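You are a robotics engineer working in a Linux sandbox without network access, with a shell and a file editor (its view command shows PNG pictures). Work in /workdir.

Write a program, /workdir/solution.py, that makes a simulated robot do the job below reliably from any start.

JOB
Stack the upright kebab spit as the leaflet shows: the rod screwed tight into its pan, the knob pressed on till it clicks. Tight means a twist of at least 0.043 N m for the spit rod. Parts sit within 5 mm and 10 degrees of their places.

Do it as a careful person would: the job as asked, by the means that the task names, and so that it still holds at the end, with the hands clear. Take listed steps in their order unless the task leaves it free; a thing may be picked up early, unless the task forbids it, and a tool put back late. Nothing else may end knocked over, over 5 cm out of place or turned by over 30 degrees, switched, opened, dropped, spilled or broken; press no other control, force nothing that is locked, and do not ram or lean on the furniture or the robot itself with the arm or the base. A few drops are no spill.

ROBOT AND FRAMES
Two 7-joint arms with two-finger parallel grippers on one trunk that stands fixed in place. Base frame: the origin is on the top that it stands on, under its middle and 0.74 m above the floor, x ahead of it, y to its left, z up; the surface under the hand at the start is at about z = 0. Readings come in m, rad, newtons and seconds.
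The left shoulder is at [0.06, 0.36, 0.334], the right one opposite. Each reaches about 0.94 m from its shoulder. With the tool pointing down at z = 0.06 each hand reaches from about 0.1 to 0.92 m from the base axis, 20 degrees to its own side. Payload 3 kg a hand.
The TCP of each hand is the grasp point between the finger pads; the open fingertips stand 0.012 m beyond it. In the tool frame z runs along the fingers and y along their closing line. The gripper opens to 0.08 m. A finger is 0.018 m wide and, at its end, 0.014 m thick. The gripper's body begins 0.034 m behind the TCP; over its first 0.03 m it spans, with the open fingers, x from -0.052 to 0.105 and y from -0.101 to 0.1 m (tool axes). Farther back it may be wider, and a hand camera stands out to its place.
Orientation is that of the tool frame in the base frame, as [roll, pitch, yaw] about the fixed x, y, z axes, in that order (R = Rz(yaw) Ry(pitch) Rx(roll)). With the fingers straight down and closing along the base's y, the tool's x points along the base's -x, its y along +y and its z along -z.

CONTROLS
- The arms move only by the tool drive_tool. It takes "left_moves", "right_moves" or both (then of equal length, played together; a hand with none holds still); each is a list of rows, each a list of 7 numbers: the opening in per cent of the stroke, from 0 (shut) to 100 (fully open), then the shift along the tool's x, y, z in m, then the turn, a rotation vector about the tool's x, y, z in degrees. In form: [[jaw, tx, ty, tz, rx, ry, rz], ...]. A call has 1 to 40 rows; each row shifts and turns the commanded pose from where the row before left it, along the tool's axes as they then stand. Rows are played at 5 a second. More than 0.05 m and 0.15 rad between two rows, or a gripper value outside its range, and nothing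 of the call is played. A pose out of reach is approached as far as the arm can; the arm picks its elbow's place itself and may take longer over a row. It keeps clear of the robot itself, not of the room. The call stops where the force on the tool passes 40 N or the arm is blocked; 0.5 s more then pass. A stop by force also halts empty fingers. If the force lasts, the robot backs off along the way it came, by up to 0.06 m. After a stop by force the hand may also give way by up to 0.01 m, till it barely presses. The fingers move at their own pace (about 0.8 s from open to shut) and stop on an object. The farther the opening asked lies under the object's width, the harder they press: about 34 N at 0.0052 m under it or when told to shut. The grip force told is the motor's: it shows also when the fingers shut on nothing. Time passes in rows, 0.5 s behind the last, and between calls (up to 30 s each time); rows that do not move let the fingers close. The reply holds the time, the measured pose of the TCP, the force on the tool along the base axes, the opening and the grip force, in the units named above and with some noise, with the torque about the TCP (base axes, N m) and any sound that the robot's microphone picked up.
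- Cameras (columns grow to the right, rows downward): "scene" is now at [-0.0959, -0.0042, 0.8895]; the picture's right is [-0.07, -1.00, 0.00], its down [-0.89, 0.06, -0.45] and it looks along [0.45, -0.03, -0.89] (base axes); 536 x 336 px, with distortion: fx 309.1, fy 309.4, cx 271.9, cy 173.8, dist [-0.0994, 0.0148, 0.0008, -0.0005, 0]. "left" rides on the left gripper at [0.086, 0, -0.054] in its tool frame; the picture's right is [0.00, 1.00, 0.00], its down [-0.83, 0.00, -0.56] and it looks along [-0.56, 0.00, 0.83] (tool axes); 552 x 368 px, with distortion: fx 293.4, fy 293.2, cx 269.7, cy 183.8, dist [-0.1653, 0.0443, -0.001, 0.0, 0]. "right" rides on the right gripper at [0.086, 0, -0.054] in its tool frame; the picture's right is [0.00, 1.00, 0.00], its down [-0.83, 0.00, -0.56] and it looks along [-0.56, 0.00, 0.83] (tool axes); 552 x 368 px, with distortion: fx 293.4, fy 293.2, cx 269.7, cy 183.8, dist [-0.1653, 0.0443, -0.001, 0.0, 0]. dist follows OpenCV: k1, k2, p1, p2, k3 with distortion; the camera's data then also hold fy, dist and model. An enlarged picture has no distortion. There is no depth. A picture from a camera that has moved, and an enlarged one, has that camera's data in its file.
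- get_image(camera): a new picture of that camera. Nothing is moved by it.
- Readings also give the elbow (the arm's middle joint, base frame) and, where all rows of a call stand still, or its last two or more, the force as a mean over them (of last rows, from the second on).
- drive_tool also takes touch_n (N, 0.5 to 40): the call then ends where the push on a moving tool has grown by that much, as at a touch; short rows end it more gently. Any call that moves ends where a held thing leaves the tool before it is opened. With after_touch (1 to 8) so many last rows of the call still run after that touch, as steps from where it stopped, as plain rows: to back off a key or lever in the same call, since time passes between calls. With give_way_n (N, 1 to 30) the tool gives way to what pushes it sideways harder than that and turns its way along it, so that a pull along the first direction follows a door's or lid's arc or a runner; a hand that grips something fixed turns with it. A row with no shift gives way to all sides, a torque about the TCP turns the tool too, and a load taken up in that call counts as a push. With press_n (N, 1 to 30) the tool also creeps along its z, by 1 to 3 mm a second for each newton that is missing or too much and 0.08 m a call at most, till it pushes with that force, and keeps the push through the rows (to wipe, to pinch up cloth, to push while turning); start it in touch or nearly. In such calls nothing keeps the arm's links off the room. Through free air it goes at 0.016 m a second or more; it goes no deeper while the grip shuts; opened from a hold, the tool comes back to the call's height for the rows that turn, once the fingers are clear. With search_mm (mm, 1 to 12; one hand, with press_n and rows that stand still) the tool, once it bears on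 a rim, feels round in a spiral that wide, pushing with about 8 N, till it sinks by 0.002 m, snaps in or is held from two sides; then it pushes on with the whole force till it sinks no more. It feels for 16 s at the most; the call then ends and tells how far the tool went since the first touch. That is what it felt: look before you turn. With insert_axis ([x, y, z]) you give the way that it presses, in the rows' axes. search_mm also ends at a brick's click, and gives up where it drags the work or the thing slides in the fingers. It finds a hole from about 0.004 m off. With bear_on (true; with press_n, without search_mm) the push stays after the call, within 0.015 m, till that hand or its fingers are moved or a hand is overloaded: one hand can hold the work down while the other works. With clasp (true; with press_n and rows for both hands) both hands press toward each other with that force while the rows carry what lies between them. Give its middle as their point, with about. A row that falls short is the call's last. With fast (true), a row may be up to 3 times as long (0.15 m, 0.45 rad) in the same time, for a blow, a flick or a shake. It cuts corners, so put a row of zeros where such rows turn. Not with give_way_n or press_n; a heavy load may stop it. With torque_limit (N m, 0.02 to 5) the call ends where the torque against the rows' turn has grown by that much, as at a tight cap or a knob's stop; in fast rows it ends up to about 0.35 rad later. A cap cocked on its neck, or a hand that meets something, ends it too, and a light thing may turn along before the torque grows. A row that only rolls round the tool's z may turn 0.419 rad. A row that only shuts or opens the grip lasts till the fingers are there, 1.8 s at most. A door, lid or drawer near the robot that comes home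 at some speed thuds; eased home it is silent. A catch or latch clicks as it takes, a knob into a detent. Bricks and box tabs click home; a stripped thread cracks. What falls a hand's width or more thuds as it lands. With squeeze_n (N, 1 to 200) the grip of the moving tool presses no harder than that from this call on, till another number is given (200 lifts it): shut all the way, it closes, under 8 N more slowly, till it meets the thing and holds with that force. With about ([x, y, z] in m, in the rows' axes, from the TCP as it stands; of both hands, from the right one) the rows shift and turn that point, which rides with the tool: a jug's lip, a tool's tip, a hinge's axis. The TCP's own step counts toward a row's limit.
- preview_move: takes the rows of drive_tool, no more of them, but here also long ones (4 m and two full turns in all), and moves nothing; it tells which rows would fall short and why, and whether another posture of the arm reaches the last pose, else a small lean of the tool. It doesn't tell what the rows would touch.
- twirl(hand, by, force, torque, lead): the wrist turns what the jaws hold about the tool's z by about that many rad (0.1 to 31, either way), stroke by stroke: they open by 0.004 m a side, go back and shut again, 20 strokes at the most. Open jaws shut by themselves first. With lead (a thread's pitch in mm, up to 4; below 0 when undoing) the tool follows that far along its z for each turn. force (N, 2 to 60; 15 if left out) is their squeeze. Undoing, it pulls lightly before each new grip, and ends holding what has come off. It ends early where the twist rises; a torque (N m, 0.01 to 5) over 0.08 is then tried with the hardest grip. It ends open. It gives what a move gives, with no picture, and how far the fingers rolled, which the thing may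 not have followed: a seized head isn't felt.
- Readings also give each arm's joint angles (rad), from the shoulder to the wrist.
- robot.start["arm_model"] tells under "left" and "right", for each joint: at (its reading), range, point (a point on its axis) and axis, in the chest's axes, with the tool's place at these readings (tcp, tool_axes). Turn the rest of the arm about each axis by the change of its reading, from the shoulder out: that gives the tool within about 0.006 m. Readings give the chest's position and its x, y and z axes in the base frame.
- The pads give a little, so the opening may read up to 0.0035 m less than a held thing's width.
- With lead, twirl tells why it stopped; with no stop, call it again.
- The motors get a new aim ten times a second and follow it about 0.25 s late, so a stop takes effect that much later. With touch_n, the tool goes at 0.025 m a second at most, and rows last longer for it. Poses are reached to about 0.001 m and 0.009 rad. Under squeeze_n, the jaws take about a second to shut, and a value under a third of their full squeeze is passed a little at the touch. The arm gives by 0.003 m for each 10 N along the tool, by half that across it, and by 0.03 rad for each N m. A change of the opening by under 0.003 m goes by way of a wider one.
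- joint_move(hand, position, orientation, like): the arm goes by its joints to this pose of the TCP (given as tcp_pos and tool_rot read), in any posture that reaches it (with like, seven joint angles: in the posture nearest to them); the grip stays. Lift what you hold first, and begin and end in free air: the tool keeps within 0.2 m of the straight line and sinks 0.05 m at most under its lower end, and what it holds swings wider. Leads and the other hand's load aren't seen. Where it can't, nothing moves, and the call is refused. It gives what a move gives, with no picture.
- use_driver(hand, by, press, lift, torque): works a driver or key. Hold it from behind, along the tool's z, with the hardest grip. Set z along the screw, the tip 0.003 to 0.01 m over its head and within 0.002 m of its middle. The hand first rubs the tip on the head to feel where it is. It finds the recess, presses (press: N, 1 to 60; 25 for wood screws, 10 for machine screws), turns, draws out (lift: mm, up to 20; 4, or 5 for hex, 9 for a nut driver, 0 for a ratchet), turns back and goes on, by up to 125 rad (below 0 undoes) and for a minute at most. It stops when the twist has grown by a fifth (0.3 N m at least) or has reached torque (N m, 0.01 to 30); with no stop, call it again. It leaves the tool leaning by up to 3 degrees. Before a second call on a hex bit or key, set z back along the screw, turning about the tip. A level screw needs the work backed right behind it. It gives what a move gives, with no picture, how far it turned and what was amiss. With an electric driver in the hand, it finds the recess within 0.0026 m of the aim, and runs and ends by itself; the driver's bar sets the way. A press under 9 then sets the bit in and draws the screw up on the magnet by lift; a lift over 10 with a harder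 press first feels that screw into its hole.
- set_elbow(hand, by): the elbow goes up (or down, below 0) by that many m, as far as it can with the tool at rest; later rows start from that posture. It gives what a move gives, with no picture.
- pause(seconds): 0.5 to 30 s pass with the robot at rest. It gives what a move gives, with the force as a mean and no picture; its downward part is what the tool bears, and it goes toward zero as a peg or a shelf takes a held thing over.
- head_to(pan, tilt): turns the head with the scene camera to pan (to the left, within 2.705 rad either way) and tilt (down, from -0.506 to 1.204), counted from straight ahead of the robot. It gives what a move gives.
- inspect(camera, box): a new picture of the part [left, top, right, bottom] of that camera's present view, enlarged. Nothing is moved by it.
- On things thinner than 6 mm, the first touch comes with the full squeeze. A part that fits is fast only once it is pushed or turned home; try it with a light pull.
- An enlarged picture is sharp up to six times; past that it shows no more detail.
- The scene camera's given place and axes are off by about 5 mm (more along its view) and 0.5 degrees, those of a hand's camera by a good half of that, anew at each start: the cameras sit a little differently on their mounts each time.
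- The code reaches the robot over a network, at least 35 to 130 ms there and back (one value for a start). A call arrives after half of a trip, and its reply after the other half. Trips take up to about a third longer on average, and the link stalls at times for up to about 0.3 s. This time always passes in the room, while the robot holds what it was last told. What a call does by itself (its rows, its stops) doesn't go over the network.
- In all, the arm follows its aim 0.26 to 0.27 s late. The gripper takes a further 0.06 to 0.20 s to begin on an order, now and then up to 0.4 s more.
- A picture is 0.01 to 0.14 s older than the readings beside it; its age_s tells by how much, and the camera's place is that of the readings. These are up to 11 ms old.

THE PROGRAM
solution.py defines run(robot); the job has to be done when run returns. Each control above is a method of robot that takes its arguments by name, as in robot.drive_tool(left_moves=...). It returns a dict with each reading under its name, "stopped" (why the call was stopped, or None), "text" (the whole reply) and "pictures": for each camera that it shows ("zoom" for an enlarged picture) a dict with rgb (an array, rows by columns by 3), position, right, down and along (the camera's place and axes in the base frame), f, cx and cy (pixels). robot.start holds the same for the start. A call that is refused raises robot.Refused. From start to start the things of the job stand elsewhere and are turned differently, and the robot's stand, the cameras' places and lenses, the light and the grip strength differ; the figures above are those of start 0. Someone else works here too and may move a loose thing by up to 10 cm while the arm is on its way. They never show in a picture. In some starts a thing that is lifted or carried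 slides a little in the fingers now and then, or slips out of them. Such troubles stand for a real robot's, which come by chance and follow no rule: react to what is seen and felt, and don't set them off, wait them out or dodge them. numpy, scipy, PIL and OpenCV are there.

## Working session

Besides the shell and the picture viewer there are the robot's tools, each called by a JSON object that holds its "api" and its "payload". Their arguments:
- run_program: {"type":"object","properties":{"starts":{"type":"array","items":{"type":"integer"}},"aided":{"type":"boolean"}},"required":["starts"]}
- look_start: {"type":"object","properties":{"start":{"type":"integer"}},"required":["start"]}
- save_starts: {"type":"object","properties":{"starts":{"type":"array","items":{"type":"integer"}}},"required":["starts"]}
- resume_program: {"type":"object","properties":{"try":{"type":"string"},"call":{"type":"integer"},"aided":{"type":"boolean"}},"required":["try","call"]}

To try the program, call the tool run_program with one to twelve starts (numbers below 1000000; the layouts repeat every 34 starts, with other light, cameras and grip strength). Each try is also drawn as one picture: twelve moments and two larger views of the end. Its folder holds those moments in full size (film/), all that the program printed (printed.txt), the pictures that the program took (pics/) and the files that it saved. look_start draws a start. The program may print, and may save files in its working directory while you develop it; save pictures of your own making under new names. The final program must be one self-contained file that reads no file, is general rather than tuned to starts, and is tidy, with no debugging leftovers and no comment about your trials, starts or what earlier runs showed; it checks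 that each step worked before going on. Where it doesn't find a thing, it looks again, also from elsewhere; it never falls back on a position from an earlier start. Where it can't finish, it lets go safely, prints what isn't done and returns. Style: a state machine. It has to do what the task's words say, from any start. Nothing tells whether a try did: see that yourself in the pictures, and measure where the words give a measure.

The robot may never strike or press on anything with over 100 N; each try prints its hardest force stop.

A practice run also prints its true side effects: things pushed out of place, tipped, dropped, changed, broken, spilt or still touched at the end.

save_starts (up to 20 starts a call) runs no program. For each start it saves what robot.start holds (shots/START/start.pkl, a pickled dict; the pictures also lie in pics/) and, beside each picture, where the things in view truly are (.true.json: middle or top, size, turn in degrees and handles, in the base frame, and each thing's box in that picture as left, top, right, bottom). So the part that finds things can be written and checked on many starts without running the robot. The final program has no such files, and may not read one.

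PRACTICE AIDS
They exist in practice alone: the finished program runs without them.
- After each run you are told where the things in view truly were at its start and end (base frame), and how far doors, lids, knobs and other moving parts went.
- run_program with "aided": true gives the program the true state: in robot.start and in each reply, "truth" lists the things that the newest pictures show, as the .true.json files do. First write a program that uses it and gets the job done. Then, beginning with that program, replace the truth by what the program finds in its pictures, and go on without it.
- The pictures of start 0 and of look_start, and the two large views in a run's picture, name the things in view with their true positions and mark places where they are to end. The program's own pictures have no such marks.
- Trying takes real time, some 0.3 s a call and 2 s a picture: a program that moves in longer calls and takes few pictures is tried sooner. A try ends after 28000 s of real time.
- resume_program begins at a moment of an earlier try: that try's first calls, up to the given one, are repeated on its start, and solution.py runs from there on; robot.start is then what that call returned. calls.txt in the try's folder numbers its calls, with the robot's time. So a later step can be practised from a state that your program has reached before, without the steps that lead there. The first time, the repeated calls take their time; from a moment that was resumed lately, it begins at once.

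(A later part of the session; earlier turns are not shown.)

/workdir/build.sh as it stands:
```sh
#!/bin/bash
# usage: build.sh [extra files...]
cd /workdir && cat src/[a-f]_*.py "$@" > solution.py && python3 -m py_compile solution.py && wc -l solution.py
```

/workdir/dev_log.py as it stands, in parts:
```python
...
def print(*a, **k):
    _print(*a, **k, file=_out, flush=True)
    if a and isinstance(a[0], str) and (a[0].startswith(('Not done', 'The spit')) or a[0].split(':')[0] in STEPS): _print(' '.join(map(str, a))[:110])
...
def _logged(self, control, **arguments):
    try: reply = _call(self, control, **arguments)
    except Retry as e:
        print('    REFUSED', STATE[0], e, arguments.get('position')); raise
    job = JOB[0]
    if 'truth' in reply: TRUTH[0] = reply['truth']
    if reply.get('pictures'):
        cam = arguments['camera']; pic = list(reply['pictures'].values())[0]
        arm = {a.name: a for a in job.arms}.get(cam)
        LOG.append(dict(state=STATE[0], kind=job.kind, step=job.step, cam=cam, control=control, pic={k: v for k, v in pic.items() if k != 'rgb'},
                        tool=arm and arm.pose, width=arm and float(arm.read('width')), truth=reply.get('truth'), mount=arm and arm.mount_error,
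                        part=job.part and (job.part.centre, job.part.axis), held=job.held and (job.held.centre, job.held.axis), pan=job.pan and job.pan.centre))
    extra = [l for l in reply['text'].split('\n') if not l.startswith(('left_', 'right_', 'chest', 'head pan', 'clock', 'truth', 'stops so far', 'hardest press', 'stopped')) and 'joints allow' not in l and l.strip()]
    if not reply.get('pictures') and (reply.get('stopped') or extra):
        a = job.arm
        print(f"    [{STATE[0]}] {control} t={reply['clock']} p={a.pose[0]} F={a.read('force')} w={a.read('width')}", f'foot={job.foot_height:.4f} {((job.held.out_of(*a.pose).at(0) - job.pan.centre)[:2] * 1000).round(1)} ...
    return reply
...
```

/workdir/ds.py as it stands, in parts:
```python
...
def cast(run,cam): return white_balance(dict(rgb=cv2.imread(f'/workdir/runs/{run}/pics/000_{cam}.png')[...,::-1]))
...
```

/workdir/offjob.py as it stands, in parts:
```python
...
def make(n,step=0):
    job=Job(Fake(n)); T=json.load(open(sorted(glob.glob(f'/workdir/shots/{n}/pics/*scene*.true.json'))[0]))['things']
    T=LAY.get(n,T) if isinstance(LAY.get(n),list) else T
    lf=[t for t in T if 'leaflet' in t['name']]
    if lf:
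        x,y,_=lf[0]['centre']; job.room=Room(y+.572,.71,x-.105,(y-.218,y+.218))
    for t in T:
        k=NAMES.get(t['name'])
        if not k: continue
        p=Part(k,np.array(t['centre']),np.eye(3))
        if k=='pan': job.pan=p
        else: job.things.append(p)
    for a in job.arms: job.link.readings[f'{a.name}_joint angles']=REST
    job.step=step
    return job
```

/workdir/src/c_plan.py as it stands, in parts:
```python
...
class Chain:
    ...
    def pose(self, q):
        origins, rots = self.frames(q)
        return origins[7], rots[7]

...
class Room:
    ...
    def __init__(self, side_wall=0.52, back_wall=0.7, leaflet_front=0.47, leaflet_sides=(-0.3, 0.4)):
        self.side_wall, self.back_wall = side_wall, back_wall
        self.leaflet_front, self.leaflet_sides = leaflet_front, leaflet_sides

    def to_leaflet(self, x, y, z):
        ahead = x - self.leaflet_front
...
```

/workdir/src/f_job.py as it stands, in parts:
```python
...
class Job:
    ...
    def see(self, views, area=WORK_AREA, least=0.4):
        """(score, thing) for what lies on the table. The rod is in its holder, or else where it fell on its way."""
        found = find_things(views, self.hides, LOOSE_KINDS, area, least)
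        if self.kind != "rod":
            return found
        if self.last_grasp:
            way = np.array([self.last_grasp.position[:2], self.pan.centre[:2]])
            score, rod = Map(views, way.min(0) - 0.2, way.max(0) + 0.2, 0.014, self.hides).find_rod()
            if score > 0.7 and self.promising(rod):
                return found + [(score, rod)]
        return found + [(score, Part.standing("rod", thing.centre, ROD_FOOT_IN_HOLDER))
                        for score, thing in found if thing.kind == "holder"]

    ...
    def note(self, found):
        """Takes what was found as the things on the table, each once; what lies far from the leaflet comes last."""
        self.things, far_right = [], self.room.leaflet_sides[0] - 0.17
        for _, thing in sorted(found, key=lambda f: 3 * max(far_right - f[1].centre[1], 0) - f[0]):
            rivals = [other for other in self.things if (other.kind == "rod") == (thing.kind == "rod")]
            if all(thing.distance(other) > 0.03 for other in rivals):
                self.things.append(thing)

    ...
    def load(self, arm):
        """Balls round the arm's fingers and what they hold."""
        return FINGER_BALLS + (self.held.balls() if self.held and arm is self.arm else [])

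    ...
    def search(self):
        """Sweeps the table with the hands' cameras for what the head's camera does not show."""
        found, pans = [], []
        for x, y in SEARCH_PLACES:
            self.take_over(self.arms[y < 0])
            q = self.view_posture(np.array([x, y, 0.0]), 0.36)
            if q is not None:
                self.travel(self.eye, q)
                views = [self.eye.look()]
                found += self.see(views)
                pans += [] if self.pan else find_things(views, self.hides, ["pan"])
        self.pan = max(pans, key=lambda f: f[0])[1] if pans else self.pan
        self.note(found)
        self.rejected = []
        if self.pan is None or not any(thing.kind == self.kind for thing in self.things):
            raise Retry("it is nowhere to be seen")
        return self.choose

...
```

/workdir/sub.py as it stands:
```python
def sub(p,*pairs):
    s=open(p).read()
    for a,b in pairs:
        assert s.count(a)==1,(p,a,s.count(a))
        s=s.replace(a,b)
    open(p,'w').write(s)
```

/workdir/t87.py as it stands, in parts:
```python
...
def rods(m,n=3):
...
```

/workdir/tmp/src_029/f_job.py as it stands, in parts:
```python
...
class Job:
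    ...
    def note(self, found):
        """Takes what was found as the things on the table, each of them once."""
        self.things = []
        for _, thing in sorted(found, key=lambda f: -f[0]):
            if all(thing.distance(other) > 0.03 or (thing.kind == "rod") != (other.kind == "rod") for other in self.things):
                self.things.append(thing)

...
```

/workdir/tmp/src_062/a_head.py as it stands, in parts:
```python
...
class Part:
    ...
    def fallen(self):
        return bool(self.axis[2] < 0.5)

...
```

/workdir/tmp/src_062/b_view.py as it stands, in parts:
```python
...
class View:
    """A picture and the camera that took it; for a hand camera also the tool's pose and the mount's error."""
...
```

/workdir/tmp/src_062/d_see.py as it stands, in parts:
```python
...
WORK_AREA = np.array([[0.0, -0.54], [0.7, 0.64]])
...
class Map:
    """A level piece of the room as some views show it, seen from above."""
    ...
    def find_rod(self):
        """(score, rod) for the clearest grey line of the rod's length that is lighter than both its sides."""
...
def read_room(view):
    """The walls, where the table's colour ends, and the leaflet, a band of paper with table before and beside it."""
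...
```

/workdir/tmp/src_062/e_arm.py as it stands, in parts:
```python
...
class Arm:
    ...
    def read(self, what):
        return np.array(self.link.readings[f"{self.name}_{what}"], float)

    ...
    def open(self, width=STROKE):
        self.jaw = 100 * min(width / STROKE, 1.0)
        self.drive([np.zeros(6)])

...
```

```bash
cd /workdir && cat > t88.py <<'EOF'
import os; os.environ['OMP_NUM_THREADS']='1'; os.environ['OPENBLAS_NUM_THREADS']='1'
exec(open('/workdir/t87.py').read().split('for run in sys.argv')[0])
import multiprocessing as mp
cv2.setNumThreads(1)
def pic(f,run,cam): 
    p=json.load(open(f[:-3]+'json')); p['rgb']=cv2.imread(f)[...,::-1]; return View(p,cast(run,cam))
def one(run):
    F=[f for f in sorted(glob.glob(f'runs/{run}/pics/*.png')) if '/000_' not in f][:7]
    if len(F)<7: return ''
    V=[pic(f,run,'scene') for f in F]; room=read_room(V[0]); fr=room.leaflet_sides[0]-.17
    return f'{run} far_right {fr:.2f} cut {rods(Map(V[1:],(0,fr),WORK_AREA[1],.014,room.hides),2)} all {rods(Map(V[1:],*WORK_AREA,.014,room.hides),1)}'
with mp.get_context('fork').Pool(2) as pool: print('\n'.join(pool.map(one,[r for r in sorted(os.listdir('runs')) if r[:3] in('062','064','065')])))
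EOF
time python3 t88.py
```

```text
062_start2000 far_right -0.42 cut [(0.56, [0.0, 0.048], 0), (0.47, [0.004, -0.042], 0)] all [(0.68, [0.332, -0.442], 4)]
062_start2001 far_right -0.43 cut [(0.54, [0.026, -0.04], 12), (0.48, [0.022, 0.276], 172)] all [(0.87, [0.336, -0.51], 176)]
062_start2002 far_right -0.37 cut [(0.71, [0.684, -0.332], 92), (0.65, [0.0, 0.046], 0)] all [(1.0, [0.322, -0.398], 0)]
062_start2003 far_right -0.43 cut [(0.69, [0.0, 0.05], 0), (0.58, [0.066, -0.19], 24)] all [(0.97, [0.366, -0.446], 0)]
062_start2006 far_right -0.41 cut [(0.6, [0.0, 0.058], 0), (0.55, [0.186, 0.23], 124)] all [(0.98, [0.336, -0.436], 0)]
062_start2007 far_right -0.43 cut [(0.77, [0.134, -0.284], 124), (0.55, [0.094, -0.02], 156)] all [(0.94, [0.366, -0.456], 0)]
062_start2008 far_right -0.33 cut [(0.59, [0.134, 0.294], 56), (0.58, [0.402, 0.034], 24)] all [(0.77, [0.444, -0.402], 92)]
062_start2009 far_right -0.40 cut [(0.46, [0.34, 0.44], 44), (0.39, [0.494, 0.216], 88)] all [(0.72, [0.276, -0.402], 176)]
062_start2010 far_right -0.38 cut [(0.47, [0.02, 0.28], 172), (0.42, [0.236, -0.162], 100)] all [(0.93, [0.334, -0.458], 176)]
062_start2011 far_right -0.36 cut [(0.78, [0.678, -0.316], 88), (0.63, [0.126, -0.26], 132)] all [(0.96, [0.318, -0.402], 0)]
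062_start32 far_right -0.40 cut [(0.74, [0.01, -0.036], 0), (0.7, [0.0, 0.054], 0)] all [(0.99, [0.344, -0.434], 0)]
062_start33 far_right -0.44 cut [(0.44, [0.05, 0.438], 112), (0.43, [0.002, 0.048], 176)] all [(0.64, [0.282, -0.438], 4)]
064_start2012 far_right -0.32 cut [(0.65, [0.014, 0.06], 0), (0.62, [0.0, -0.03], 0)] all [(0.91, [0.338, -0.502], 0)]
064_start2013 far_right -0.46 cut [(0.6, [0.4, -0.452], 176), (0.6, [0.324, -0.45], 176)] all [(0.69, [0.398, -0.452], 176)]
064_start2014 far_right -0.38 cut [(0.49, [0.0, 0.054], 0), (0.49, [0.26, -0.288], 92)] all [(0.9, [0.364, -0.438], 0)]
064_start2015 far_right -0.23 cut [(0.55, [0.02, 0.042], 176), (0.41, [0.258, 0.304], 136)] all [(0.97, [0.348, -0.476], 0)]
064_start2016 far_right -0.44 cut [(0.56, [0.02, 0.266], 172), (0.45, [0.008, 0.036], 0)] all [(0.85, [0.336, -0.528], 0)]
064_start2017 far_right -0.34 cut [(0.5, [0.024, 0.046], 0), (0.47, [0.0, -0.046], 0)] all [(0.85, [0.336, -0.516], 0)]
064_start2018 far_right -0.30 cut [(0.48, [0.006, 0.046], 0), (0.44, [0.002, -0.046], 4)] all [(0.91, [0.326, -0.522], 0)]
064_start2019 far_right -0.43 cut [(0.92, [0.038, -0.258], 8), (0.61, [0.156, 0.214], 128)] all [(0.96, [0.32, -0.456], 0)]
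064_start2020 far_right -0.43 cut [(0.54, [0.02, 0.036], 0), (0.53, [0.014, -0.058], 0)] all [(0.91, [0.336, -0.522], 176)]
064_start2021 far_right -0.32 cut [(0.64, [0.118, -0.268], 124), (0.51, [0.234, -0.024], 152)] all [(0.82, [0.316, -0.338], 4)]
064_start2022 far_right -0.38 cut [(0.56, [0.152, -0.31], 120), (0.38, [0.018, -0.048], 0)] all [(0.95, [0.32, -0.402], 0)]
064_start2023 far_right -0.42 cut [(0.73, [0.036, 0.046], 168), (0.61, [0.306, -0.036], 144)] all [(0.84, [0.31, -0.446], 176)]
065_start2024 far_right -0.43 cut [(0.4, [0.016, 0.278], 172), (0.39, [0.018, 0.046], 168)] all [(0.88, [0.32, -0.506], 176)]
065_start2025 far_right -0.44 cut [(0.51, [0.0, 0.05], 0), (0.49, [0.014, 0.28], 172)] all [(0.94, [0.336, -0.506], 176)]
065_start2026 far_right -0.41 cut [(0.48, [0.018, 0.278], 172), (0.43, [0.488, 0.088], 92)] all [(0.88, [0.336, -0.506], 176)]
065_start2027 far_right -0.42 cut [(0.76, [0.68, -0.394], 88), (0.51, [0.022, -0.178], 24)] all [(1.0, [0.316, -0.456], 0)]
065_start2028 far_right -0.44 cut [(0.54, [0.412, -0.124], 36), (0.54, [0.318, -0.134], 136)] all [(0.92, [0.316, -0.452], 0)]
065_start2029 far_right -0.41 cut [(0.53, [0.034, 0.044], 168), (0.47, [0.024, 0.278], 172)] all [(0.76, [0.392, -0.448], 176)]
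065_start2030 far_right -0.37 cut [(0.53, [0.68, -0.374], 88), (0.53, [0.68, -0.304], 88)] all [(1.0, [0.312, -0.394], 0)]
065_start2031 far_right -0.34 cut [(0.68, [0.25, 0.542], 92), (0.52, [0.176, -0.028], 0)] all [(0.94, [0.292, -0.388], 0)]
065_start2032 far_right -0.42 cut [(0.7, [0.126, 0.276], 124), (0.68, [0.042, -0.042], 32)] all [(0.7, [0.126, 0.276], 124)]
065_start2033 far_right -0.24 cut [(0.67, [0.014, 0.05], 0), (0.63, [0.0, -0.042], 0)] all [(0.98, [0.34, -0.464], 0)]
real	0m21.421s
user	0m34.865s
sys	0m2.789s
```

```bash
cd /workdir && python3 - <<'EOF'
from sub import sub
sub('src/c_plan.py',
("""        self.leaflet_front, self.leaflet_sides = leaflet_front, leaflet_sides
""","""        self.leaflet_front, self.leaflet_sides = leaflet_front, leaflet_sides
        self.far_right = leaflet_sides[0] - 0.17   # what lies beyond this hardly belongs to the leaflet
"""))
sub('src/f_job.py',
("""            way = np.array([self.last_grasp.position[:2], self.pan.centre[:2]])
            score, rod = Map(views, way.min(0) - 0.2, way.max(0) + 0.2, 0.014, self.hides).find_rod()
""","""            corner = np.maximum(area[0], (0.04, self.room.far_right))
            score, rod = Map(views, corner, area[1], 0.014, self.hides).find_rod()
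"""),
("The rod is in its holder, or else where it fell on its way.","The rod is in its holder unless it was taken and has fallen."),
("""        self.things, far_right = [], self.room.leaflet_sides[0] - 0.17
        for _, thing in sorted(found, key=lambda f: 3 * max(far_right - f[1].centre[1], 0) - f[0]):
""","""        self.things = []
        for _, thing in sorted(found, key=lambda f: 3 * max(self.room.far_right - f[1].centre[1], 0) - f[0]):
"""),
("""        self.note(found)
        self.rejected = []
""","""        self.note(found)
        rod_fell = any(thing.fallen_rod for thing in self.things)
        self.rejected = [thing for thing in self.rejected if rod_fell and thing.standing_rod]
"""))
sub('dev_log.py',
("""    if not reply.get('pictures') and (reply.get('stopped') or extra):""",
"""    for a in job.arms:
        if np.linalg.norm(a.read('force')) > 12 and STATE[0] != 'press_knob': print(f"    HIGH FORCE [{STATE[0]}] {control} {a.name} F={a.read('force')} p={a.pose[0]} q={a.posture}")
    if not reply.get('pictures') and (reply.get('stopped') or extra):"""))
EOF
./build.sh dev_log.py dev_push.py
```

```text
1826 solution.py
```

{"api": "run_program", "payload": {"starts": [171,173,176,177,178,179], "aided": true}}

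```text
start 171: the program ran to its end; ended at 471 s after 197 calls; force stops 0; side effects: none; picture: runs/072_start171/film.png
truly, at the start (base frame, m): spit drip pan middle [0.339, -0.057, 0.01], turned -3.0 degrees; onion slice middle [0.564, -0.319, 0.007], turned 138.0 degrees; kefta patty middle [0.485, 0.245, 0.015], turned -14.0 degrees; tomato slice middle [0.177, -0.061, 0.006], turned 176.0 degrees; kefta patty middle [0.258, 0.136, 0.017], turned 178.0 degrees; zucchini slice middle [0.376, -0.277, 0.015], turned -94.0 degrees; kefta patty middle [0.12, 0.13, 0.009], turned 23.0 degrees; lemon slice middle [0.477, -0.198, 0.006], turned 92.0 degrees; spit rod middle [0.43, 0.334, 0.075], turned -80.0 degrees; spit knob middle [0.476, 0.019, 0.015], turned 57.0 degrees; leaflet middle [0.619, -0.04, 0.133], turned -90.0 degrees; rod holder middle [0.43, 0.334, 0.02], turned -80.0 degrees; meat board middle [0.37, 0.18, 0.004], turned -90.0 degrees; vegetable board middle [0.372, -0.299, 0.004], turned -72.0 degrees
truly, at the end (base frame, m): spit drip pan middle [0.34, -0.058, 0.01], turned -3.0 degrees; onion slice middle [0.564, -0.319, 0.007], turned 138.0 degrees; kefta patty middle [0.485, 0.246, 0.015], turned -14.0 degrees; tomato slice middle [0.177, -0.061, 0.006], turned 176.0 degrees; kefta patty middle [0.259, 0.136, 0.017], turned 178.0 degrees; zucchini slice middle [0.376, -0.277, 0.015], turned -94.0 degrees; kefta patty middle [0.12, 0.13, 0.009], turned 23.0 degrees; lemon slice middle [0.477, -0.198, 0.006], turned 92.0 degrees; spit rod middle [0.34, -0.058, 0.078], turned 105.0 degrees; leaflet middle [0.619, -0.04, 0.133], turned -90.0 degrees; vegetable board middle [0.372, -0.299, 0.004], turned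 -72.0 degrees; meat board middle [0.37, 0.181, 0.004], turned -90.0 degrees; second left window handle middle [0.779, -0.465, 0.637], turned to 0.0 degrees (shut 0.0, open 90.0); rod holder middle [0.43, 0.334, 0.02], turned -80.0 degrees; second left window sash middle [0.853, -0.211, 0.775], turned to 0.0 degrees (shut 0.0, open 80.0)
truly, parts that move: window sash turns from 0 (shut) to 80 (open) degrees: 0 at the start, 0 to 0 on the way, 0 at the end; second left window sash turns from 0 (shut) to 80 (open) degrees: 0 at the start, 0 to 0 on the way, 0 at the end; second left window handle turns from 0 (shut) to 90 (open) degrees: 0 at the start, 0 to 0 on the way, 0 at the end
rod: it slipped from the fingers
rod: it is not on the spit
rod: neither hand can take it
rod: joint_move was refused: it found no way there; nothing moved
The spit rod is in

start 173: the program ran to its end; ended at 448 s after 180 calls; force stops 0; side effects: none; picture: runs/072_start173/film.png
truly, at the start (base frame, m): spit drip pan middle [0.248, 0.053, 0.01], turned 170.0 degrees; onion slice middle [0.326, -0.103, 0.013], turned 12.0 degrees; kefta patty middle [0.439, 0.239, 0.017], turned 174.0 degrees; tomato slice middle [0.231, -0.13, 0.012], turned 41.0 degrees; kefta patty middle [0.623, 0.281, 0.009], turned -73.0 degrees; zucchini slice middle [0.268, -0.35, 0.007], turned -105.0 degrees; kefta patty middle [0.432, -0.038, 0.009], turned -113.0 degrees; lemon slice middle [0.437, 0.069, 0.006], turned 32.0 degrees; spit rod middle [0.289, 0.388, 0.075], turned -94.0 degrees; spit knob middle [0.207, -0.242, 0.015], turned 71.0 degrees; leaflet middle [0.623, -0.009, 0.133], turned -89.0 degrees; meat board middle [0.37, 0.23, 0.004], turned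 -90.0 degrees; rod holder middle [0.289, 0.388, 0.02], turned -94.0 degrees; vegetable board middle [0.34, -0.205, 0.004], turned -88.0 degrees
truly, at the end (base frame, m): spit drip pan middle [0.248, 0.053, 0.01], turned 170.0 degrees; onion slice middle [0.326, -0.103, 0.013], turned 12.0 degrees; kefta patty middle [0.439, 0.239, 0.017], turned 174.0 degrees; tomato slice middle [0.231, -0.13, 0.012], turned 41.0 degrees; kefta patty middle [0.623, 0.281, 0.009], turned -73.0 degrees; zucchini slice middle [0.268, -0.35, 0.007], turned -105.0 degrees; kefta patty middle [0.432, -0.038, 0.009], turned -113.0 degrees; spit rod middle [0.248, 0.053, 0.078], turned 147.0 degrees; spit knob middle [0.207, -0.242, 0.015], turned 71.0 degrees; meat board middle [0.37, 0.23, 0.004], turned -90.0 degrees; vegetable board middle [0.34, -0.205, 0.004], turned -88.0 degrees; leaflet middle [0.623, -0.009, 0.133], turned -89.0 degrees; second left window handle middle [0.779, -0.414, 0.637], turned to 0.0 degrees (shut 0.0, open 90.0)
truly, parts that move: window sash turns from 0 (shut) to 80 (open) degrees: 0 at the start, 0 to 0 on the way, 0 at the end; second left window sash turns from 0 (shut) to 80 (open) degrees: 0 at the start, 0 to 0 on the way, 0 at the end; second left window handle turns from 0 (shut) to 90 (open) degrees: 0 at the start, 0 to 0 on the way, 0 at the end
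rod: it slipped from the fingers
rod: it is not on the spit
rod: neither hand can take it
The spit rod is in

start 176: the program ran to its end; ended at 843 s after 397 calls; force stops 0; side effects: none; picture: runs/072_start176/film.png
truly, at the start (base frame, m): spit drip pan middle [0.228, 0.03, 0.01], turned 179.0 degrees; onion slice middle [0.388, -0.285, 0.015], turned -42.0 degrees; kefta patty middle [0.437, 0.421, 0.009], turned 77.0 degrees; tomato slice middle [0.49, -0.236, 0.01], turned 1.0 degrees; kefta patty middle [0.229, 0.191, 0.009], turned 47.0 degrees; zucchini slice middle [0.144, -0.167, 0.007], turned 152.0 degrees; kefta patty middle [0.227, 0.33, 0.017], turned 72.0 degrees; lemon slice middle [0.457, -0.112, 0.014], turned -94.0 degrees; spit rod middle [0.314, 0.43, 0.075], turned -120.0 degrees; spit knob middle [0.353, 0.038, 0.015], turned -48.0 degrees; leaflet middle [0.619, 0.06, 0.133], turned -90.0 degrees; rod holder middle [0.314, 0.43, 0.02], turned -120.0 degrees; meat board middle [0.303, 0.262, 0.004], turned -107.0 degrees; vegetable board middle [0.376, -0.196, 0.004], turned -95.0 degrees
truly, at the end (base frame, m): spit drip pan middle [0.227, 0.03, 0.01], turned 178.0 degrees; onion slice middle [0.388, -0.285, 0.015], turned -42.0 degrees; kefta patty middle [0.437, 0.421, 0.009], turned 77.0 degrees; tomato slice middle [0.49, -0.236, 0.01], turned 1.0 degrees; zucchini slice middle [0.144, -0.167, 0.007], turned 152.0 degrees; lemon slice middle [0.457, -0.112, 0.014], turned -94.0 degrees; spit rod middle [0.227, 0.03, 0.078], turned -117.0 degrees; meat board middle [0.303, 0.262, 0.004], turned -107.0 degrees; vegetable board middle [0.376, -0.196, 0.004], turned -95.0 degrees; leaflet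 middle [0.619, 0.06, 0.133], turned -90.0 degrees; second left window handle middle [0.779, -0.364, 0.637], turned to 0.0 degrees (shut 0.0, open 90.0); rod holder middle [0.314, 0.43, 0.02], turned -120.0 degrees
truly, parts that move: second left window sash turns from 0 (shut) to 80 (open) degrees: 0 at the start, 0 to 0 on the way, 0 at the end; second left window handle turns from 0 (shut) to 90 (open) degrees: 0 at the start, 0 to 0 on the way, 0 at the end
rod: it slipped from the fingers
rod: it is not on the spit
rod: neither hand can take it
rod: stopped in row 7 (left hand): the held thing left the tool; the commanded pose is now the measured one
rod: it is not on the spit
rod: it lies otherwise than it seemed to
rod: it lies otherwise than it seemed to
rod: it cannot be brought over the pan as it is held
rod: stopped in row 7 (left hand): the held thing left the tool; the commanded pose is now the measured one
rod: it is not on the spit
rod: stopped (left hand): the held thing left the tool; the commanded pose is now the measured one
rod: it is not on the spit
rod: stopped (left hand): the held thing left the tool; the commanded pose is now the measured one
rod: it is not on the spit
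rod: neither hand can take it
The spit rod is in

start 177: the program ran to its end; ended at 372 s after 152 calls; force stops 0; side effects: none; picture: runs/072_start177/film.png
truly, at the start (base frame, m): spit drip pan middle [0.287, -0.045, 0.01], turned 160.0 degrees; onion slice middle [0.427, -0.359, 0.015], turned -103.0 degrees; kefta patty middle [0.415, 0.328, 0.009], turned 110.0 degrees; tomato slice middle [0.257, -0.235, 0.014], turned 177.0 degrees; kefta patty middle [0.463, -0.089, 0.009], turned -111.0 degrees; zucchini slice middle [0.196, -0.337, 0.007], turned -69.0 degrees; kefta patty middle [0.201, 0.12, 0.009], turned -13.0 degrees; lemon slice middle [0.303, -0.356, 0.014], turned 87.0 degrees; spit rod middle [0.314, 0.339, 0.075], turned -99.0 degrees; spit knob middle [0.462, 0.093, 0.015], turned -77.0 degrees; leaflet middle [0.622, -0.068, 0.133], turned -91.0 degrees; rod holder middle [0.314, 0.339, 0.02], turned -99.0 degrees; meat board middle [0.37, 0.18, 0.004], turned -90.0 degrees; vegetable board middle [0.34, -0.27, 0.004], turned -90.0 degrees
truly, at the end (base frame, m): spit drip pan middle [0.289, -0.045, 0.01], turned 161.0 degrees; onion slice middle [0.427, -0.359, 0.015], turned -103.0 degrees; kefta patty middle [0.415, 0.328, 0.009], turned 110.0 degrees; tomato slice middle [0.257, -0.235, 0.014], turned 177.0 degrees; kefta patty middle [0.463, -0.089, 0.009], turned -111.0 degrees; zucchini slice middle [0.196, -0.337, 0.007], turned -69.0 degrees; kefta patty middle [0.201, 0.12, 0.009], turned -13.0 degrees; lemon slice middle [0.303, -0.356, 0.014], turned 87.0 degrees; spit rod middle [0.289, -0.045, 0.078], turned -161.0 degrees; spit knob middle [0.462, 0.093, 0.015], turned -77.0 degrees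; vegetable board middle [0.34, -0.27, 0.004], turned -90.0 degrees; meat board middle [0.37, 0.18, 0.004], turned -90.0 degrees; leaflet middle [0.622, -0.068, 0.133], turned -91.0 degrees; window sash middle [0.217, 0.653, 0.775], turned to 0.0 degrees (shut 0.0, open 80.0); rod holder middle [0.315, 0.339, 0.02], turned -99.0 degrees
truly, parts that move: window sash turns from 0 (shut) to 80 (open) degrees: 0 at the start, 0 to 0 on the way, 0 at the end; second left window sash turns from 0 (shut) to 80 (open) degrees: 0 at the start, 0 to 0 on the way, 0 at the end
rod: it slipped from the fingers
rod: it is not on the spit
The spit rod is in

start 178: the program ran to its end; ended at 385 s after 148 calls; force stops 0; side effects: none; picture: runs/072_start178/film.png
truly, at the start (base frame, m): spit drip pan middle [0.275, -0.016, 0.01], turned 127.0 degrees; onion slice middle [0.171, -0.189, 0.007], turned -73.0 degrees; kefta patty middle [0.195, 0.214, 0.009], turned -175.0 degrees; tomato slice middle [0.298, -0.325, 0.014], turned 93.0 degrees; kefta patty middle [0.284, 0.442, 0.009], turned -96.0 degrees; zucchini slice middle [0.512, -0.381, 0.007], turned 90.0 degrees; kefta patty middle [0.536, 0.306, 0.009], turned 130.0 degrees; lemon slice middle [0.461, 0.014, 0.006], turned -167.0 degrees; spit rod middle [0.278, 0.285, 0.075], turned -82.0 degrees; spit knob middle [0.483, -0.111, 0.015], turned 151.0 degrees; leaflet middle [0.624, -0.003, 0.133], turned -90.0 degrees; meat board middle [0.37, 0.18, 0.004], turned -90.0 degrees; rod holder middle [0.278, 0.285, 0.02], turned -82.0 degrees; vegetable board middle [0.355, -0.255, 0.004], turned -88.0 degrees
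truly, at the end (base frame, m): spit drip pan middle [0.273, -0.016, 0.01], turned 126.0 degrees; onion slice middle [0.171, -0.189, 0.007], turned -73.0 degrees; kefta patty middle [0.195, 0.214, 0.009], turned -175.0 degrees; tomato slice middle [0.298, -0.325, 0.014], turned 93.0 degrees; kefta patty middle [0.284, 0.442, 0.009], turned -96.0 degrees; zucchini slice middle [0.512, -0.381, 0.007], turned 90.0 degrees; kefta patty middle [0.536, 0.306, 0.009], turned 130.0 degrees; lemon slice middle [0.461, 0.014, 0.006], turned -167.0 degrees; spit rod middle [0.273, -0.016, 0.078], turned -57.0 degrees; spit knob middle [0.489, -0.105, 0.015], turned 147.0 degrees; meat board middle [0.37, 0.18, 0.004], turned -90.0 degrees; vegetable board middle [0.354, -0.256, 0.004], turned -88.0 degrees; rod holder middle [0.277, 0.285, 0.02], turned -82.0 degrees; leaflet middle [0.624, -0.003, 0.133], turned -90.0 degrees; second left window handle middle [0.779, -0.464, 0.637], turned to 0.0 degrees (shut 0.0, open 90.0); second left window sash middle [0.853, -0.211, 0.775], turned to 0.0 degrees (shut 0.0, open 80.0)
truly, parts that move: window sash turns from 0 (shut) to 80 (open) degrees: 0 at the start, 0 to 0 on the way, 0 at the end; second left window sash turns from 0 (shut) to 80 (open) degrees: 0 at the start, 0 to 0 on the way, 0 at the end; second left window handle turns from 0 (shut) to 90 (open) degrees: 0 at the start, 0 to 0 on the way, 0 at the end
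rod: it slipped from the fingers
rod: it is not on the spit
rod: it lies otherwise than it seemed to
rod: it lies otherwise than it seemed to
The spit rod is in

start 179: the program ran to its end; ended at 406 s after 163 calls; force stops 0; side effects: none; picture: runs/072_start179/film.png
truly, at the start (base frame, m): spit drip pan middle [0.329, 0.176, 0.01], turned -88.0 degrees; onion slice middle [0.175, 0.004, 0.007], turned 60.0 degrees; kefta patty middle [0.311, 0.322, 0.017], turned 66.0 degrees; tomato slice middle [0.455, -0.032, 0.014], turned -136.0 degrees; zucchini slice middle [0.349, 0.025, 0.014], turned 143.0 degrees; kefta patty middle [0.592, 0.451, 0.009], turned 63.0 degrees; lemon slice middle [0.164, -0.107, 0.006], turned 162.0 degrees; spit rod middle [0.346, 0.519, 0.075], turned -99.0 degrees; spit knob middle [0.481, 0.193, 0.015], turned -13.0 degrees; leaflet middle [0.625, 0.16, 0.133], turned -91.0 degrees; vegetable board middle [0.366, -0.071, 0.004], turned -87.0 degrees; rod holder middle [0.346, 0.519, 0.02], turned -99.0 degrees; meat board middle [0.37, 0.38, 0.004], turned -90.0 degrees; lamb kebab middle [0.335, -0.289, 0.017], turned -2.0 degrees; skewer rest middle [0.545, -0.37, 0.031], turned -90.0 degrees; skewer rest middle [0.505, -0.37, 0.031], turned -90.0 degrees
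truly, at the end (base frame, m): spit drip pan middle [0.33, 0.176, 0.01], turned -88.0 degrees; onion slice middle [0.175, 0.004, 0.007], turned 60.0 degrees; kefta patty middle [0.311, 0.322, 0.017], turned 66.0 degrees; tomato slice middle [0.455, -0.032, 0.014], turned -136.0 degrees; zucchini slice middle [0.349, 0.025, 0.014], turned 143.0 degrees; kefta patty middle [0.592, 0.451, 0.009], turned 63.0 degrees; lemon slice middle [0.164, -0.107, 0.006], turned 162.0 degrees; spit rod middle [0.33, 0.176, 0.078], turned -177.0 degrees; spit knob middle [0.481, 0.193, 0.015], turned -13.0 degrees; meat board middle [0.37, 0.38, 0.004], turned -90.0 degrees; leaflet middle [0.625, 0.16, 0.133], turned -91.0 degrees; vegetable board middle [0.366, -0.071, 0.004], turned -87.0 degrees; rod holder middle [0.346, 0.519, 0.02], turned -99.0 degrees
truly, parts that move: second left window sash turns from 0 (shut) to 80 (open) degrees: 0 at the start, 0 to 0 on the way, 0 at the end
rod: it slipped from the fingers
rod: it is not on the spit
rod: neither hand can take it
The spit rod is in
```

```bash
cd /workdir; grep -h "HIGH FORCE" runs/072_*/log.txt | cut -c1-200; grep -v "THINGS" runs/072_start176/log.txt | cut -c1-230 | sed -n 7,100p
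```

```text
SLIPPED leaflet [0.478 0.117] [ 0 -1  0]
rod: it slipped from the fingers
100s recover rod left pics=16 cpu=0.0
105s survey rod left pics=21 cpu=1.4
      fit_pan verify d=[-0.3  0.1] s=[0.87] err [-0.6  0.4  0. ] tilt 0
      fit_on_spit None
112s verify rod left pics=23 cpu=0.1
rod: it is not on the spit
112s recover rod left pics=23 cpu=0.0
118s survey rod left pics=28 cpu=1.2
      fit_loose rod [0.4779 0.0413 0.003 ] tilt 90.0 s=[1. 1.] err [-1.1  1.3 -1. ] tilt 90
      fit_loose rod [0.478  0.0412 0.003 ] tilt 90.0 s=[1.   1.   0.97] err [-1.   1.2 -1. ] tilt 90
rod: neither hand can take it
  HOVER rod right lean=-9 cost=32.6 z=0.0122
174s recover rod right pics=31 cpu=0.0
180s survey rod right pics=36 cpu=1.2
      fit_loose rod [0.4432 0.035  0.004 ] tilt 90.9 s=[0.95 0.98] err [ 0.2  0.  -0. ] tilt 90
      fit_loose rod [0.4429 0.0346 0.0046] tilt 91.6 s=[0.96 0.97 0.99] err [-0.1 -0.4  0.6] tilt 90
  HOVER rod left lean=13 cost=118.5 z=0.0091
      fit_loose rod [0.4422 0.037  0.003 ] tilt 90.0 s=[0.95 0.96 0.96 1.  ] err [-0.8  2.  -1. ] tilt 90
    [grasp] drive_tool t=210.2 p=[0.4464 0.0135 0.0141] F=[-0.9  0.   1.3] w=0.0238  stopped in row 14 (left hand): TOUCH []
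    [grasp] drive_tool t=215.1 p=[0.4462 0.0136 0.0833] F=[ 0.  -0.7 -1.2] w=0.0 foot=0.0713 [202.4  74.7] stopped in row 7 (left hand): the held thing left the tool []
rod: stopped in row 7 (left hand): the held thing left the tool; the commanded pose is now the measured one
216s recover rod left pics=40 cpu=0.0
224s survey rod left pics=45 cpu=1.9
      fit_pan verify d=[-0.2 -0. ] s=[0.87] err [-0.8  0.4  0. ] tilt 0
      fit_on_spit None
230s verify rod left pics=47 cpu=0.1
rod: it is not on the spit
230s recover rod left pics=47 cpu=0.0
235s survey rod left pics=52 cpu=1.2
      fit_loose rod [0.4416 0.0373 0.003 ] tilt 90.0 s=[0.97 0.96] err [-1.4  1.3 -1. ] tilt 90
      fit_loose rod [0.4422 0.0373 0.0033] tilt 89.8 s=[0.96 0.96 0.99] err [-0.8  1.3 -0.7] tilt 90
  HOVER rod right lean=-9 cost=24.1 z=0.0122
      fit_loose rod [0.4432 0.0376 0.003 ] tilt 90.0 s=[1. 1.] err [ 0.2  1.6 -1. ] tilt 90
rod: it lies otherwise than it seemed to
  HOVER rod right lean=34 cost=14.8 z=0.0121
      fit_loose rod [0.4433 0.0376 0.003 ] tilt 90.0 s=[1.   1.   0.97] err [ 0.3  1.6 -1. ] tilt 90
rod: it lies otherwise than it seemed to
  HOVER rod right lean=18 cost=122.2 z=0.0128
      fit_loose rod [0.4433 0.0376 0.003 ] tilt 90.0 s=[1.   1.   0.97 0.97] err [ 0.3  1.6 -1. ] tilt 90
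    [grasp] drive_tool t=290.2 p=[0.4369 0.0818 0.0146] F=[-0.6  0.2  1.2] w=0.0242  stopped in row 17 (right hand): TOUCH []
rod: it cannot be brought over the pan as it is held
    [lay_down] drive_tool t=313.6 p=[0.4072 0.0573 0.0168] F=[0.4 0.  0.8] w=0.0067 foot=0.0045 [184.1   3.1] stopped in row 22 (right hand): TOUCH []
323s survey rod right pics=63 cpu=1.1
      fit_loose rod [0.3992 0.1046 0.0034] tilt 90.3 s=[0.99 0.96] err [ 0.2  1.6 -0.6] tilt 90
      fit_loose rod [0.3994 0.1022 0.0031] tilt 90.0 s=[0.97 0.97 1.  ] err [ 0.4 -0.8 -0.9] tilt 90
  HOVER rod left lean=26 cost=15.6 z=0.0126
      fit_loose rod [0.3993 0.1024 0.0031] tilt 90.0 s=[0.97 0.97 1.   0.97] err [ 0.3 -0.6 -0.9] tilt 90
    [grasp] drive_tool t=359.6 p=[0.3924 0.142  0.0149] F=[ 1.  -0.4  0. ] w=0.0242  stopped in row 15 (left hand): TOUCH []
    [grasp] drive_tool t=364.1 p=[0.3931 0.141  0.0858] F=[0.3 0.1 0.5] w=0.0001 foot=0.0731 [183.8   2.8] stopped in row 7 (left hand): the held thing left the tool []
rod: stopped in row 7 (left hand): the held thing left the tool; the commanded pose is now the measured one
365s recover rod left pics=67 cpu=0.0
373s survey rod left pics=72 cpu=1.8
      fit_pan verify d=[0.4 0.4] s=[0.83] err [-0.4  0.8  0. ] tilt 0
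      fit_on_spit None
380s verify rod left pics=74 cpu=0.1
rod: it is not on the spit
380s recover rod left pics=74 cpu=0.0
386s survey rod left pics=79 cpu=1.2
      fit_loose rod [0.3975 0.1061 0.0041] tilt 91.1 s=[1. 1.] err [-0.5  1.1  0.1] tilt 90
      fit_loose rod [0.3976 0.1062 0.0041] tilt 90.9 s=[1.   1.   0.97] err [-0.4  1.2  0.1] tilt 90
  HOVER rod left lean=27 cost=15.3 z=0.0107
      fit_loose rod [0.3976 0.106  0.0033] tilt 90.2 s=[0.99 0.98 0.97 0.98] err [-0.4  1.  -0.7] tilt 90
    [grasp] drive_tool t=424.9 p=[0.3905 0.1454 0.015 ] F=[-0.1  0.5  1. ] w=0.0241  stopped in row 15 (left hand): TOUCH []
    [carry] joint_move t=432.4 p=[ 0.4443 -0.0192  0.2014] F=[-0.2 -1.   0.1] w=0.0 foot=0.1495 [120.1 -54.6]  ['heard: thud']
    [carry] joint_move t=433.4 p=[ 0.4443 -0.0211  0.2014] F=[-0.7 -0.8  0.9] w=0.0 foot=0.1491 [120.2 -55.2] stopped (left hand): the held thing left the tool []
rod: stopped (left hand): the held thing left the tool; the commanded pose is now the measured one
434s recover rod left pics=83 cpu=0.0
439s survey rod left pics=88 cpu=2.1
      fit_pan verify d=[-0.4 -0.3] s=[0.87] err [-0.8  0.4  0. ] tilt 0
      fit_on_spit None
446s verify rod left pics=90 cpu=0.2
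rod: it is not on the spit
446s recover rod left pics=90 cpu=0.0
452s survey rod left pics=95 cpu=1.4
      fit_loose rod [ 0.4074 -0.0389  0.0039] tilt 90.8 s=[0.98 0.96] err [ 0.4  0.1 -0.1] tilt 90
      fit_loose rod [ 0.405  -0.039   0.0037] tilt 89.9 s=[0.95 0.96 1.  ] err [-2.   0.  -0.3] tilt 90
  HOVER rod left lean=26 cost=14.9 z=0.0127
      fit_loose rod [ 0.4052 -0.039   0.0037] tilt 89.9 s=[0.95 0.96 1.   0.97] err [-1.8  0.  -0.3] tilt 90
    [grasp] drive_tool t=485.7 p=[ 0.4459 -0.0418  0.0149] F=[ 0.4 -0.4  0. ] w=0.0241  stopped in row 16 (left hand): TOUCH []
    [carry] joint_move t=495.1 p=[ 0.3305 -0.0065  0.1233] F=[ 0.2 -0.6 -0.3] w=0.0002 foot=0.0913 [116.4  68. ] stopped (left hand): the held thing left the tool []
rod: stopped (left hand): the held thing left the tool; the commanded pose is now the measured one
496s recover rod left pics=99 cpu=0.0
502s survey rod left pics=104 cpu=2.1
      fit_pan verify d=[0.3 0.4] s=[0.8] err [-0.5  0.8  0. ] tilt 0
      fit_on_spit None
509s verify rod left pics=106 cpu=0.2
rod: it is not on the spit
509s recover rod left pics=106 cpu=0.0
516s survey rod left pics=111 cpu=1.3
      fit_loose rod [0.326  0.0013 0.0043] tilt 90.5 s=[0.96 0.95] err [1.  0.3 0.3] tilt 90
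      fit_loose rod [0.3255 0.0024 0.0058] tilt 89.9 s=[0.96 0.95 0.96] err [0.5 1.4 1.8] tilt 90
rod: neither hand can take it
```

```bash
cd /workdir && grep -v "THINGS" runs/072_start176/log.txt | cut -c1-200 | sed -n 101,130p; for r in runs/060_* runs/068_* runs/072_*; do echo -n "$(basename $r): "; grep -c "held thing left the tool; the" $r/log.txt; done | tr '\n' ' '; awk 'length>120' src/*.py; python3 -m pyflakes --version
```

```text
  HOVER rod right lean=0 cost=28.9 z=0.0083
567s recover rod right pics=114 cpu=0.0
573s survey rod right pics=119 cpu=1.6
      fit_loose rod [ 0.3136 -0.026   0.0031] tilt 90.0 s=[0.96 0.99] err [-1.4  2.  -0.9] tilt 90
      fit_loose rod [ 0.3144 -0.0253  0.0034] tilt 89.7 s=[0.96 0.97 0.98] err [-0.6  2.7 -0.6] tilt 90
  HOVER rod left lean=-9 cost=20.9 z=0.0123
      fit_loose rod [ 0.3148 -0.0246  0.0042] tilt 88.9 s=[0.97 0.97 0.98 1.  ] err [-0.2  3.4  0.2] tilt 90
    [grasp] drive_tool t=601.6 p=[ 0.3027 -0.0615  0.0137] F=[-1.  -0.8  0.5] w=0.0239  stopped in row 18 (left hand): TOUCH []
      fit_pan carry d=[-0.1 -1.6] s=[0.78] err [-0.5 -0.8  0. ] tilt 0
      fit_held_rod d=[-5.9 12.7  0.7] err [-0.7  1.2 -1.9] tilt 5
    [seat_rod] drive_tool t=625.0 p=[0.2337 0.0438 0.1275] F=[0.1 0.5 0.4] w=0.0066 foot=0.0181 [-2.8 11.5] stopped in row 7 (left hand): TOUCH []
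      fit_held_rod d=[ 2.3  0.5 -0.6] err [-0.2  0.7 -0.1] tilt 2
    [seat_rod] drive_tool t=629.9 p=[0.2371 0.0335 0.1226] F=[ 0.8 -1.   0.3] w=0.0066 foot=0.0151 [0.4 0.6] stopped in row 6 (left hand): TOUCH []
    [seat_rod] drive_tool t=631.0 p=[0.2371 0.0334 0.1226] F=[-0.5  0.8  0.8] w=0.0066 foot=0.0151 [0.4 0.5] stopped in row 3 (left hand): TOUCH []
  IN rod [0. 0.] foot 0.0151 [0.4 0.5]
  HOVER rod left lean=0 cost=2.2 z=0.1120
      fit_pan screw_rod d=[-0.6 -0. ] s=[0.81] err [-0.5 -0.4  0. ] tilt 0
    [screw_rod] twirl t=702.0 p=[0.2267 0.0301 0.1242] F=[-0.5 -0.5 -0.8] w=0.0145   ['fingers rolled: 12.008', 'strokes: 5']
    [screw_rod] twirl t=751.7 p=[0.2264 0.0299 0.1225] F=[-0.2 -0.5 -0.8] w=0.0144   ['fingers rolled: 12.008', 'strokes: 5']
    [screw_rod] twirl t=801.5 p=[0.2269 0.0288 0.122 ] F=[0.7 1.2 0.7] w=0.0145   ['fingers rolled: 12.008', 'strokes: 5']
    [screw_rod] twirl t=834.6 p=[0.2259 0.0299 0.1216] F=[ 0.5 -0.2  0.7] w=0.0146  the twist at the wrist rose to the torque asked for ['fingers rolled: 1.518', 'strokes: 4']
    [screw_rod] drive_tool t=839.2 p=[0.2271 0.0298 0.1216] F=[ 0.2 -0.9 -0.2] w=0.0074  stopped in row 2 (left hand): the torque grew by the amount asked []
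The spit rod is in
843s screw_rod rod left pics=129 cpu=0.8
060_start151: 0 060_start152: 1 060_start153: 0 060_start157: 0 060_start158: 0 060_start159: 0 060_start160: 0 060_start161: 0 068_start170: 0 068_start171: 0 068_start172: 0 068_start173: 0 068_start174: 0 068_start175: 0 072_start171: 0 072_start173: 0 072_start176: 4 072_start177: 0 072_start178: 0 072_start179: 0 
python3.13: No module named pyflakes
```

View /workdir/runs/072_start176/film.png

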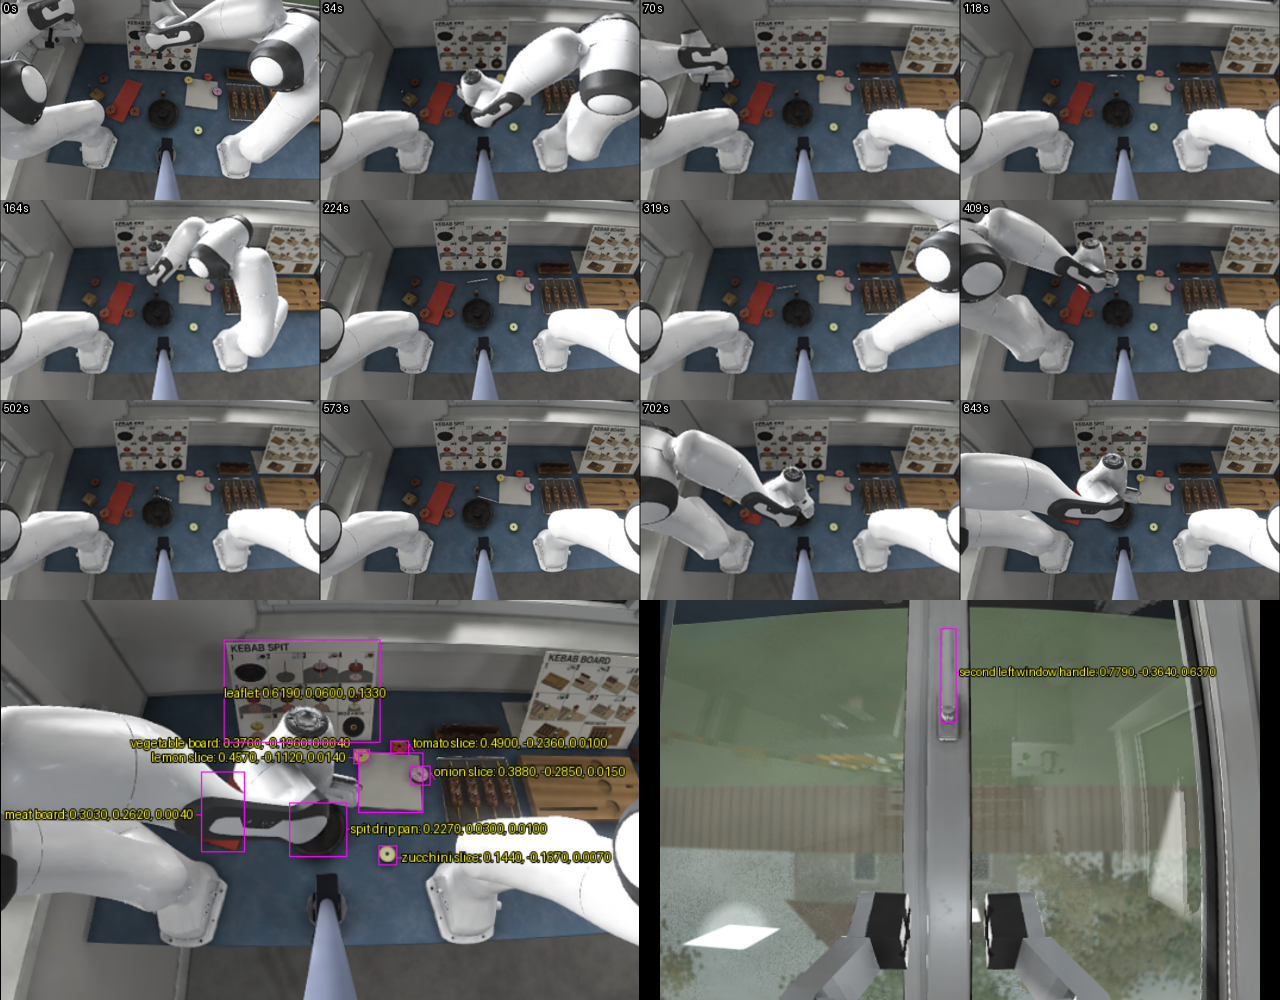

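```bash
cd /workdir && ./build.sh && awk 'length>120' solution.py && python3 - <<'EOF'
import re,ast
src=open('/workdir/solution.py').read(); t=ast.parse(src)
names=set()
for n in ast.walk(t):
    if isinstance(n,(ast.FunctionDef,ast.ClassDef)): names.add(n.name)
    if isinstance(n,ast.Name) and isinstance(n.ctx,ast.Store): names.add(n.id)
    if isinstance(n,ast.Attribute) and isinstance(n.ctx,ast.Store): names.add(n.attr)
    if isinstance(n,ast.alias): names.add(n.asname or n.name)
    if isinstance(n,ast.arg): names.add(n.arg)
print('used once:',[n for n in names if len(re.findall(r'\b'+n+r'\b',src))<2])
EOF
cp solution.py tmp/final_073.py; rm -rf tmp/src_073; cp -r src tmp/src_073; df -h /workdir | tail -1
```

```text
1724 solution.py
used once: []
/dev/vda        252G  3.9G   78G   5% /
```

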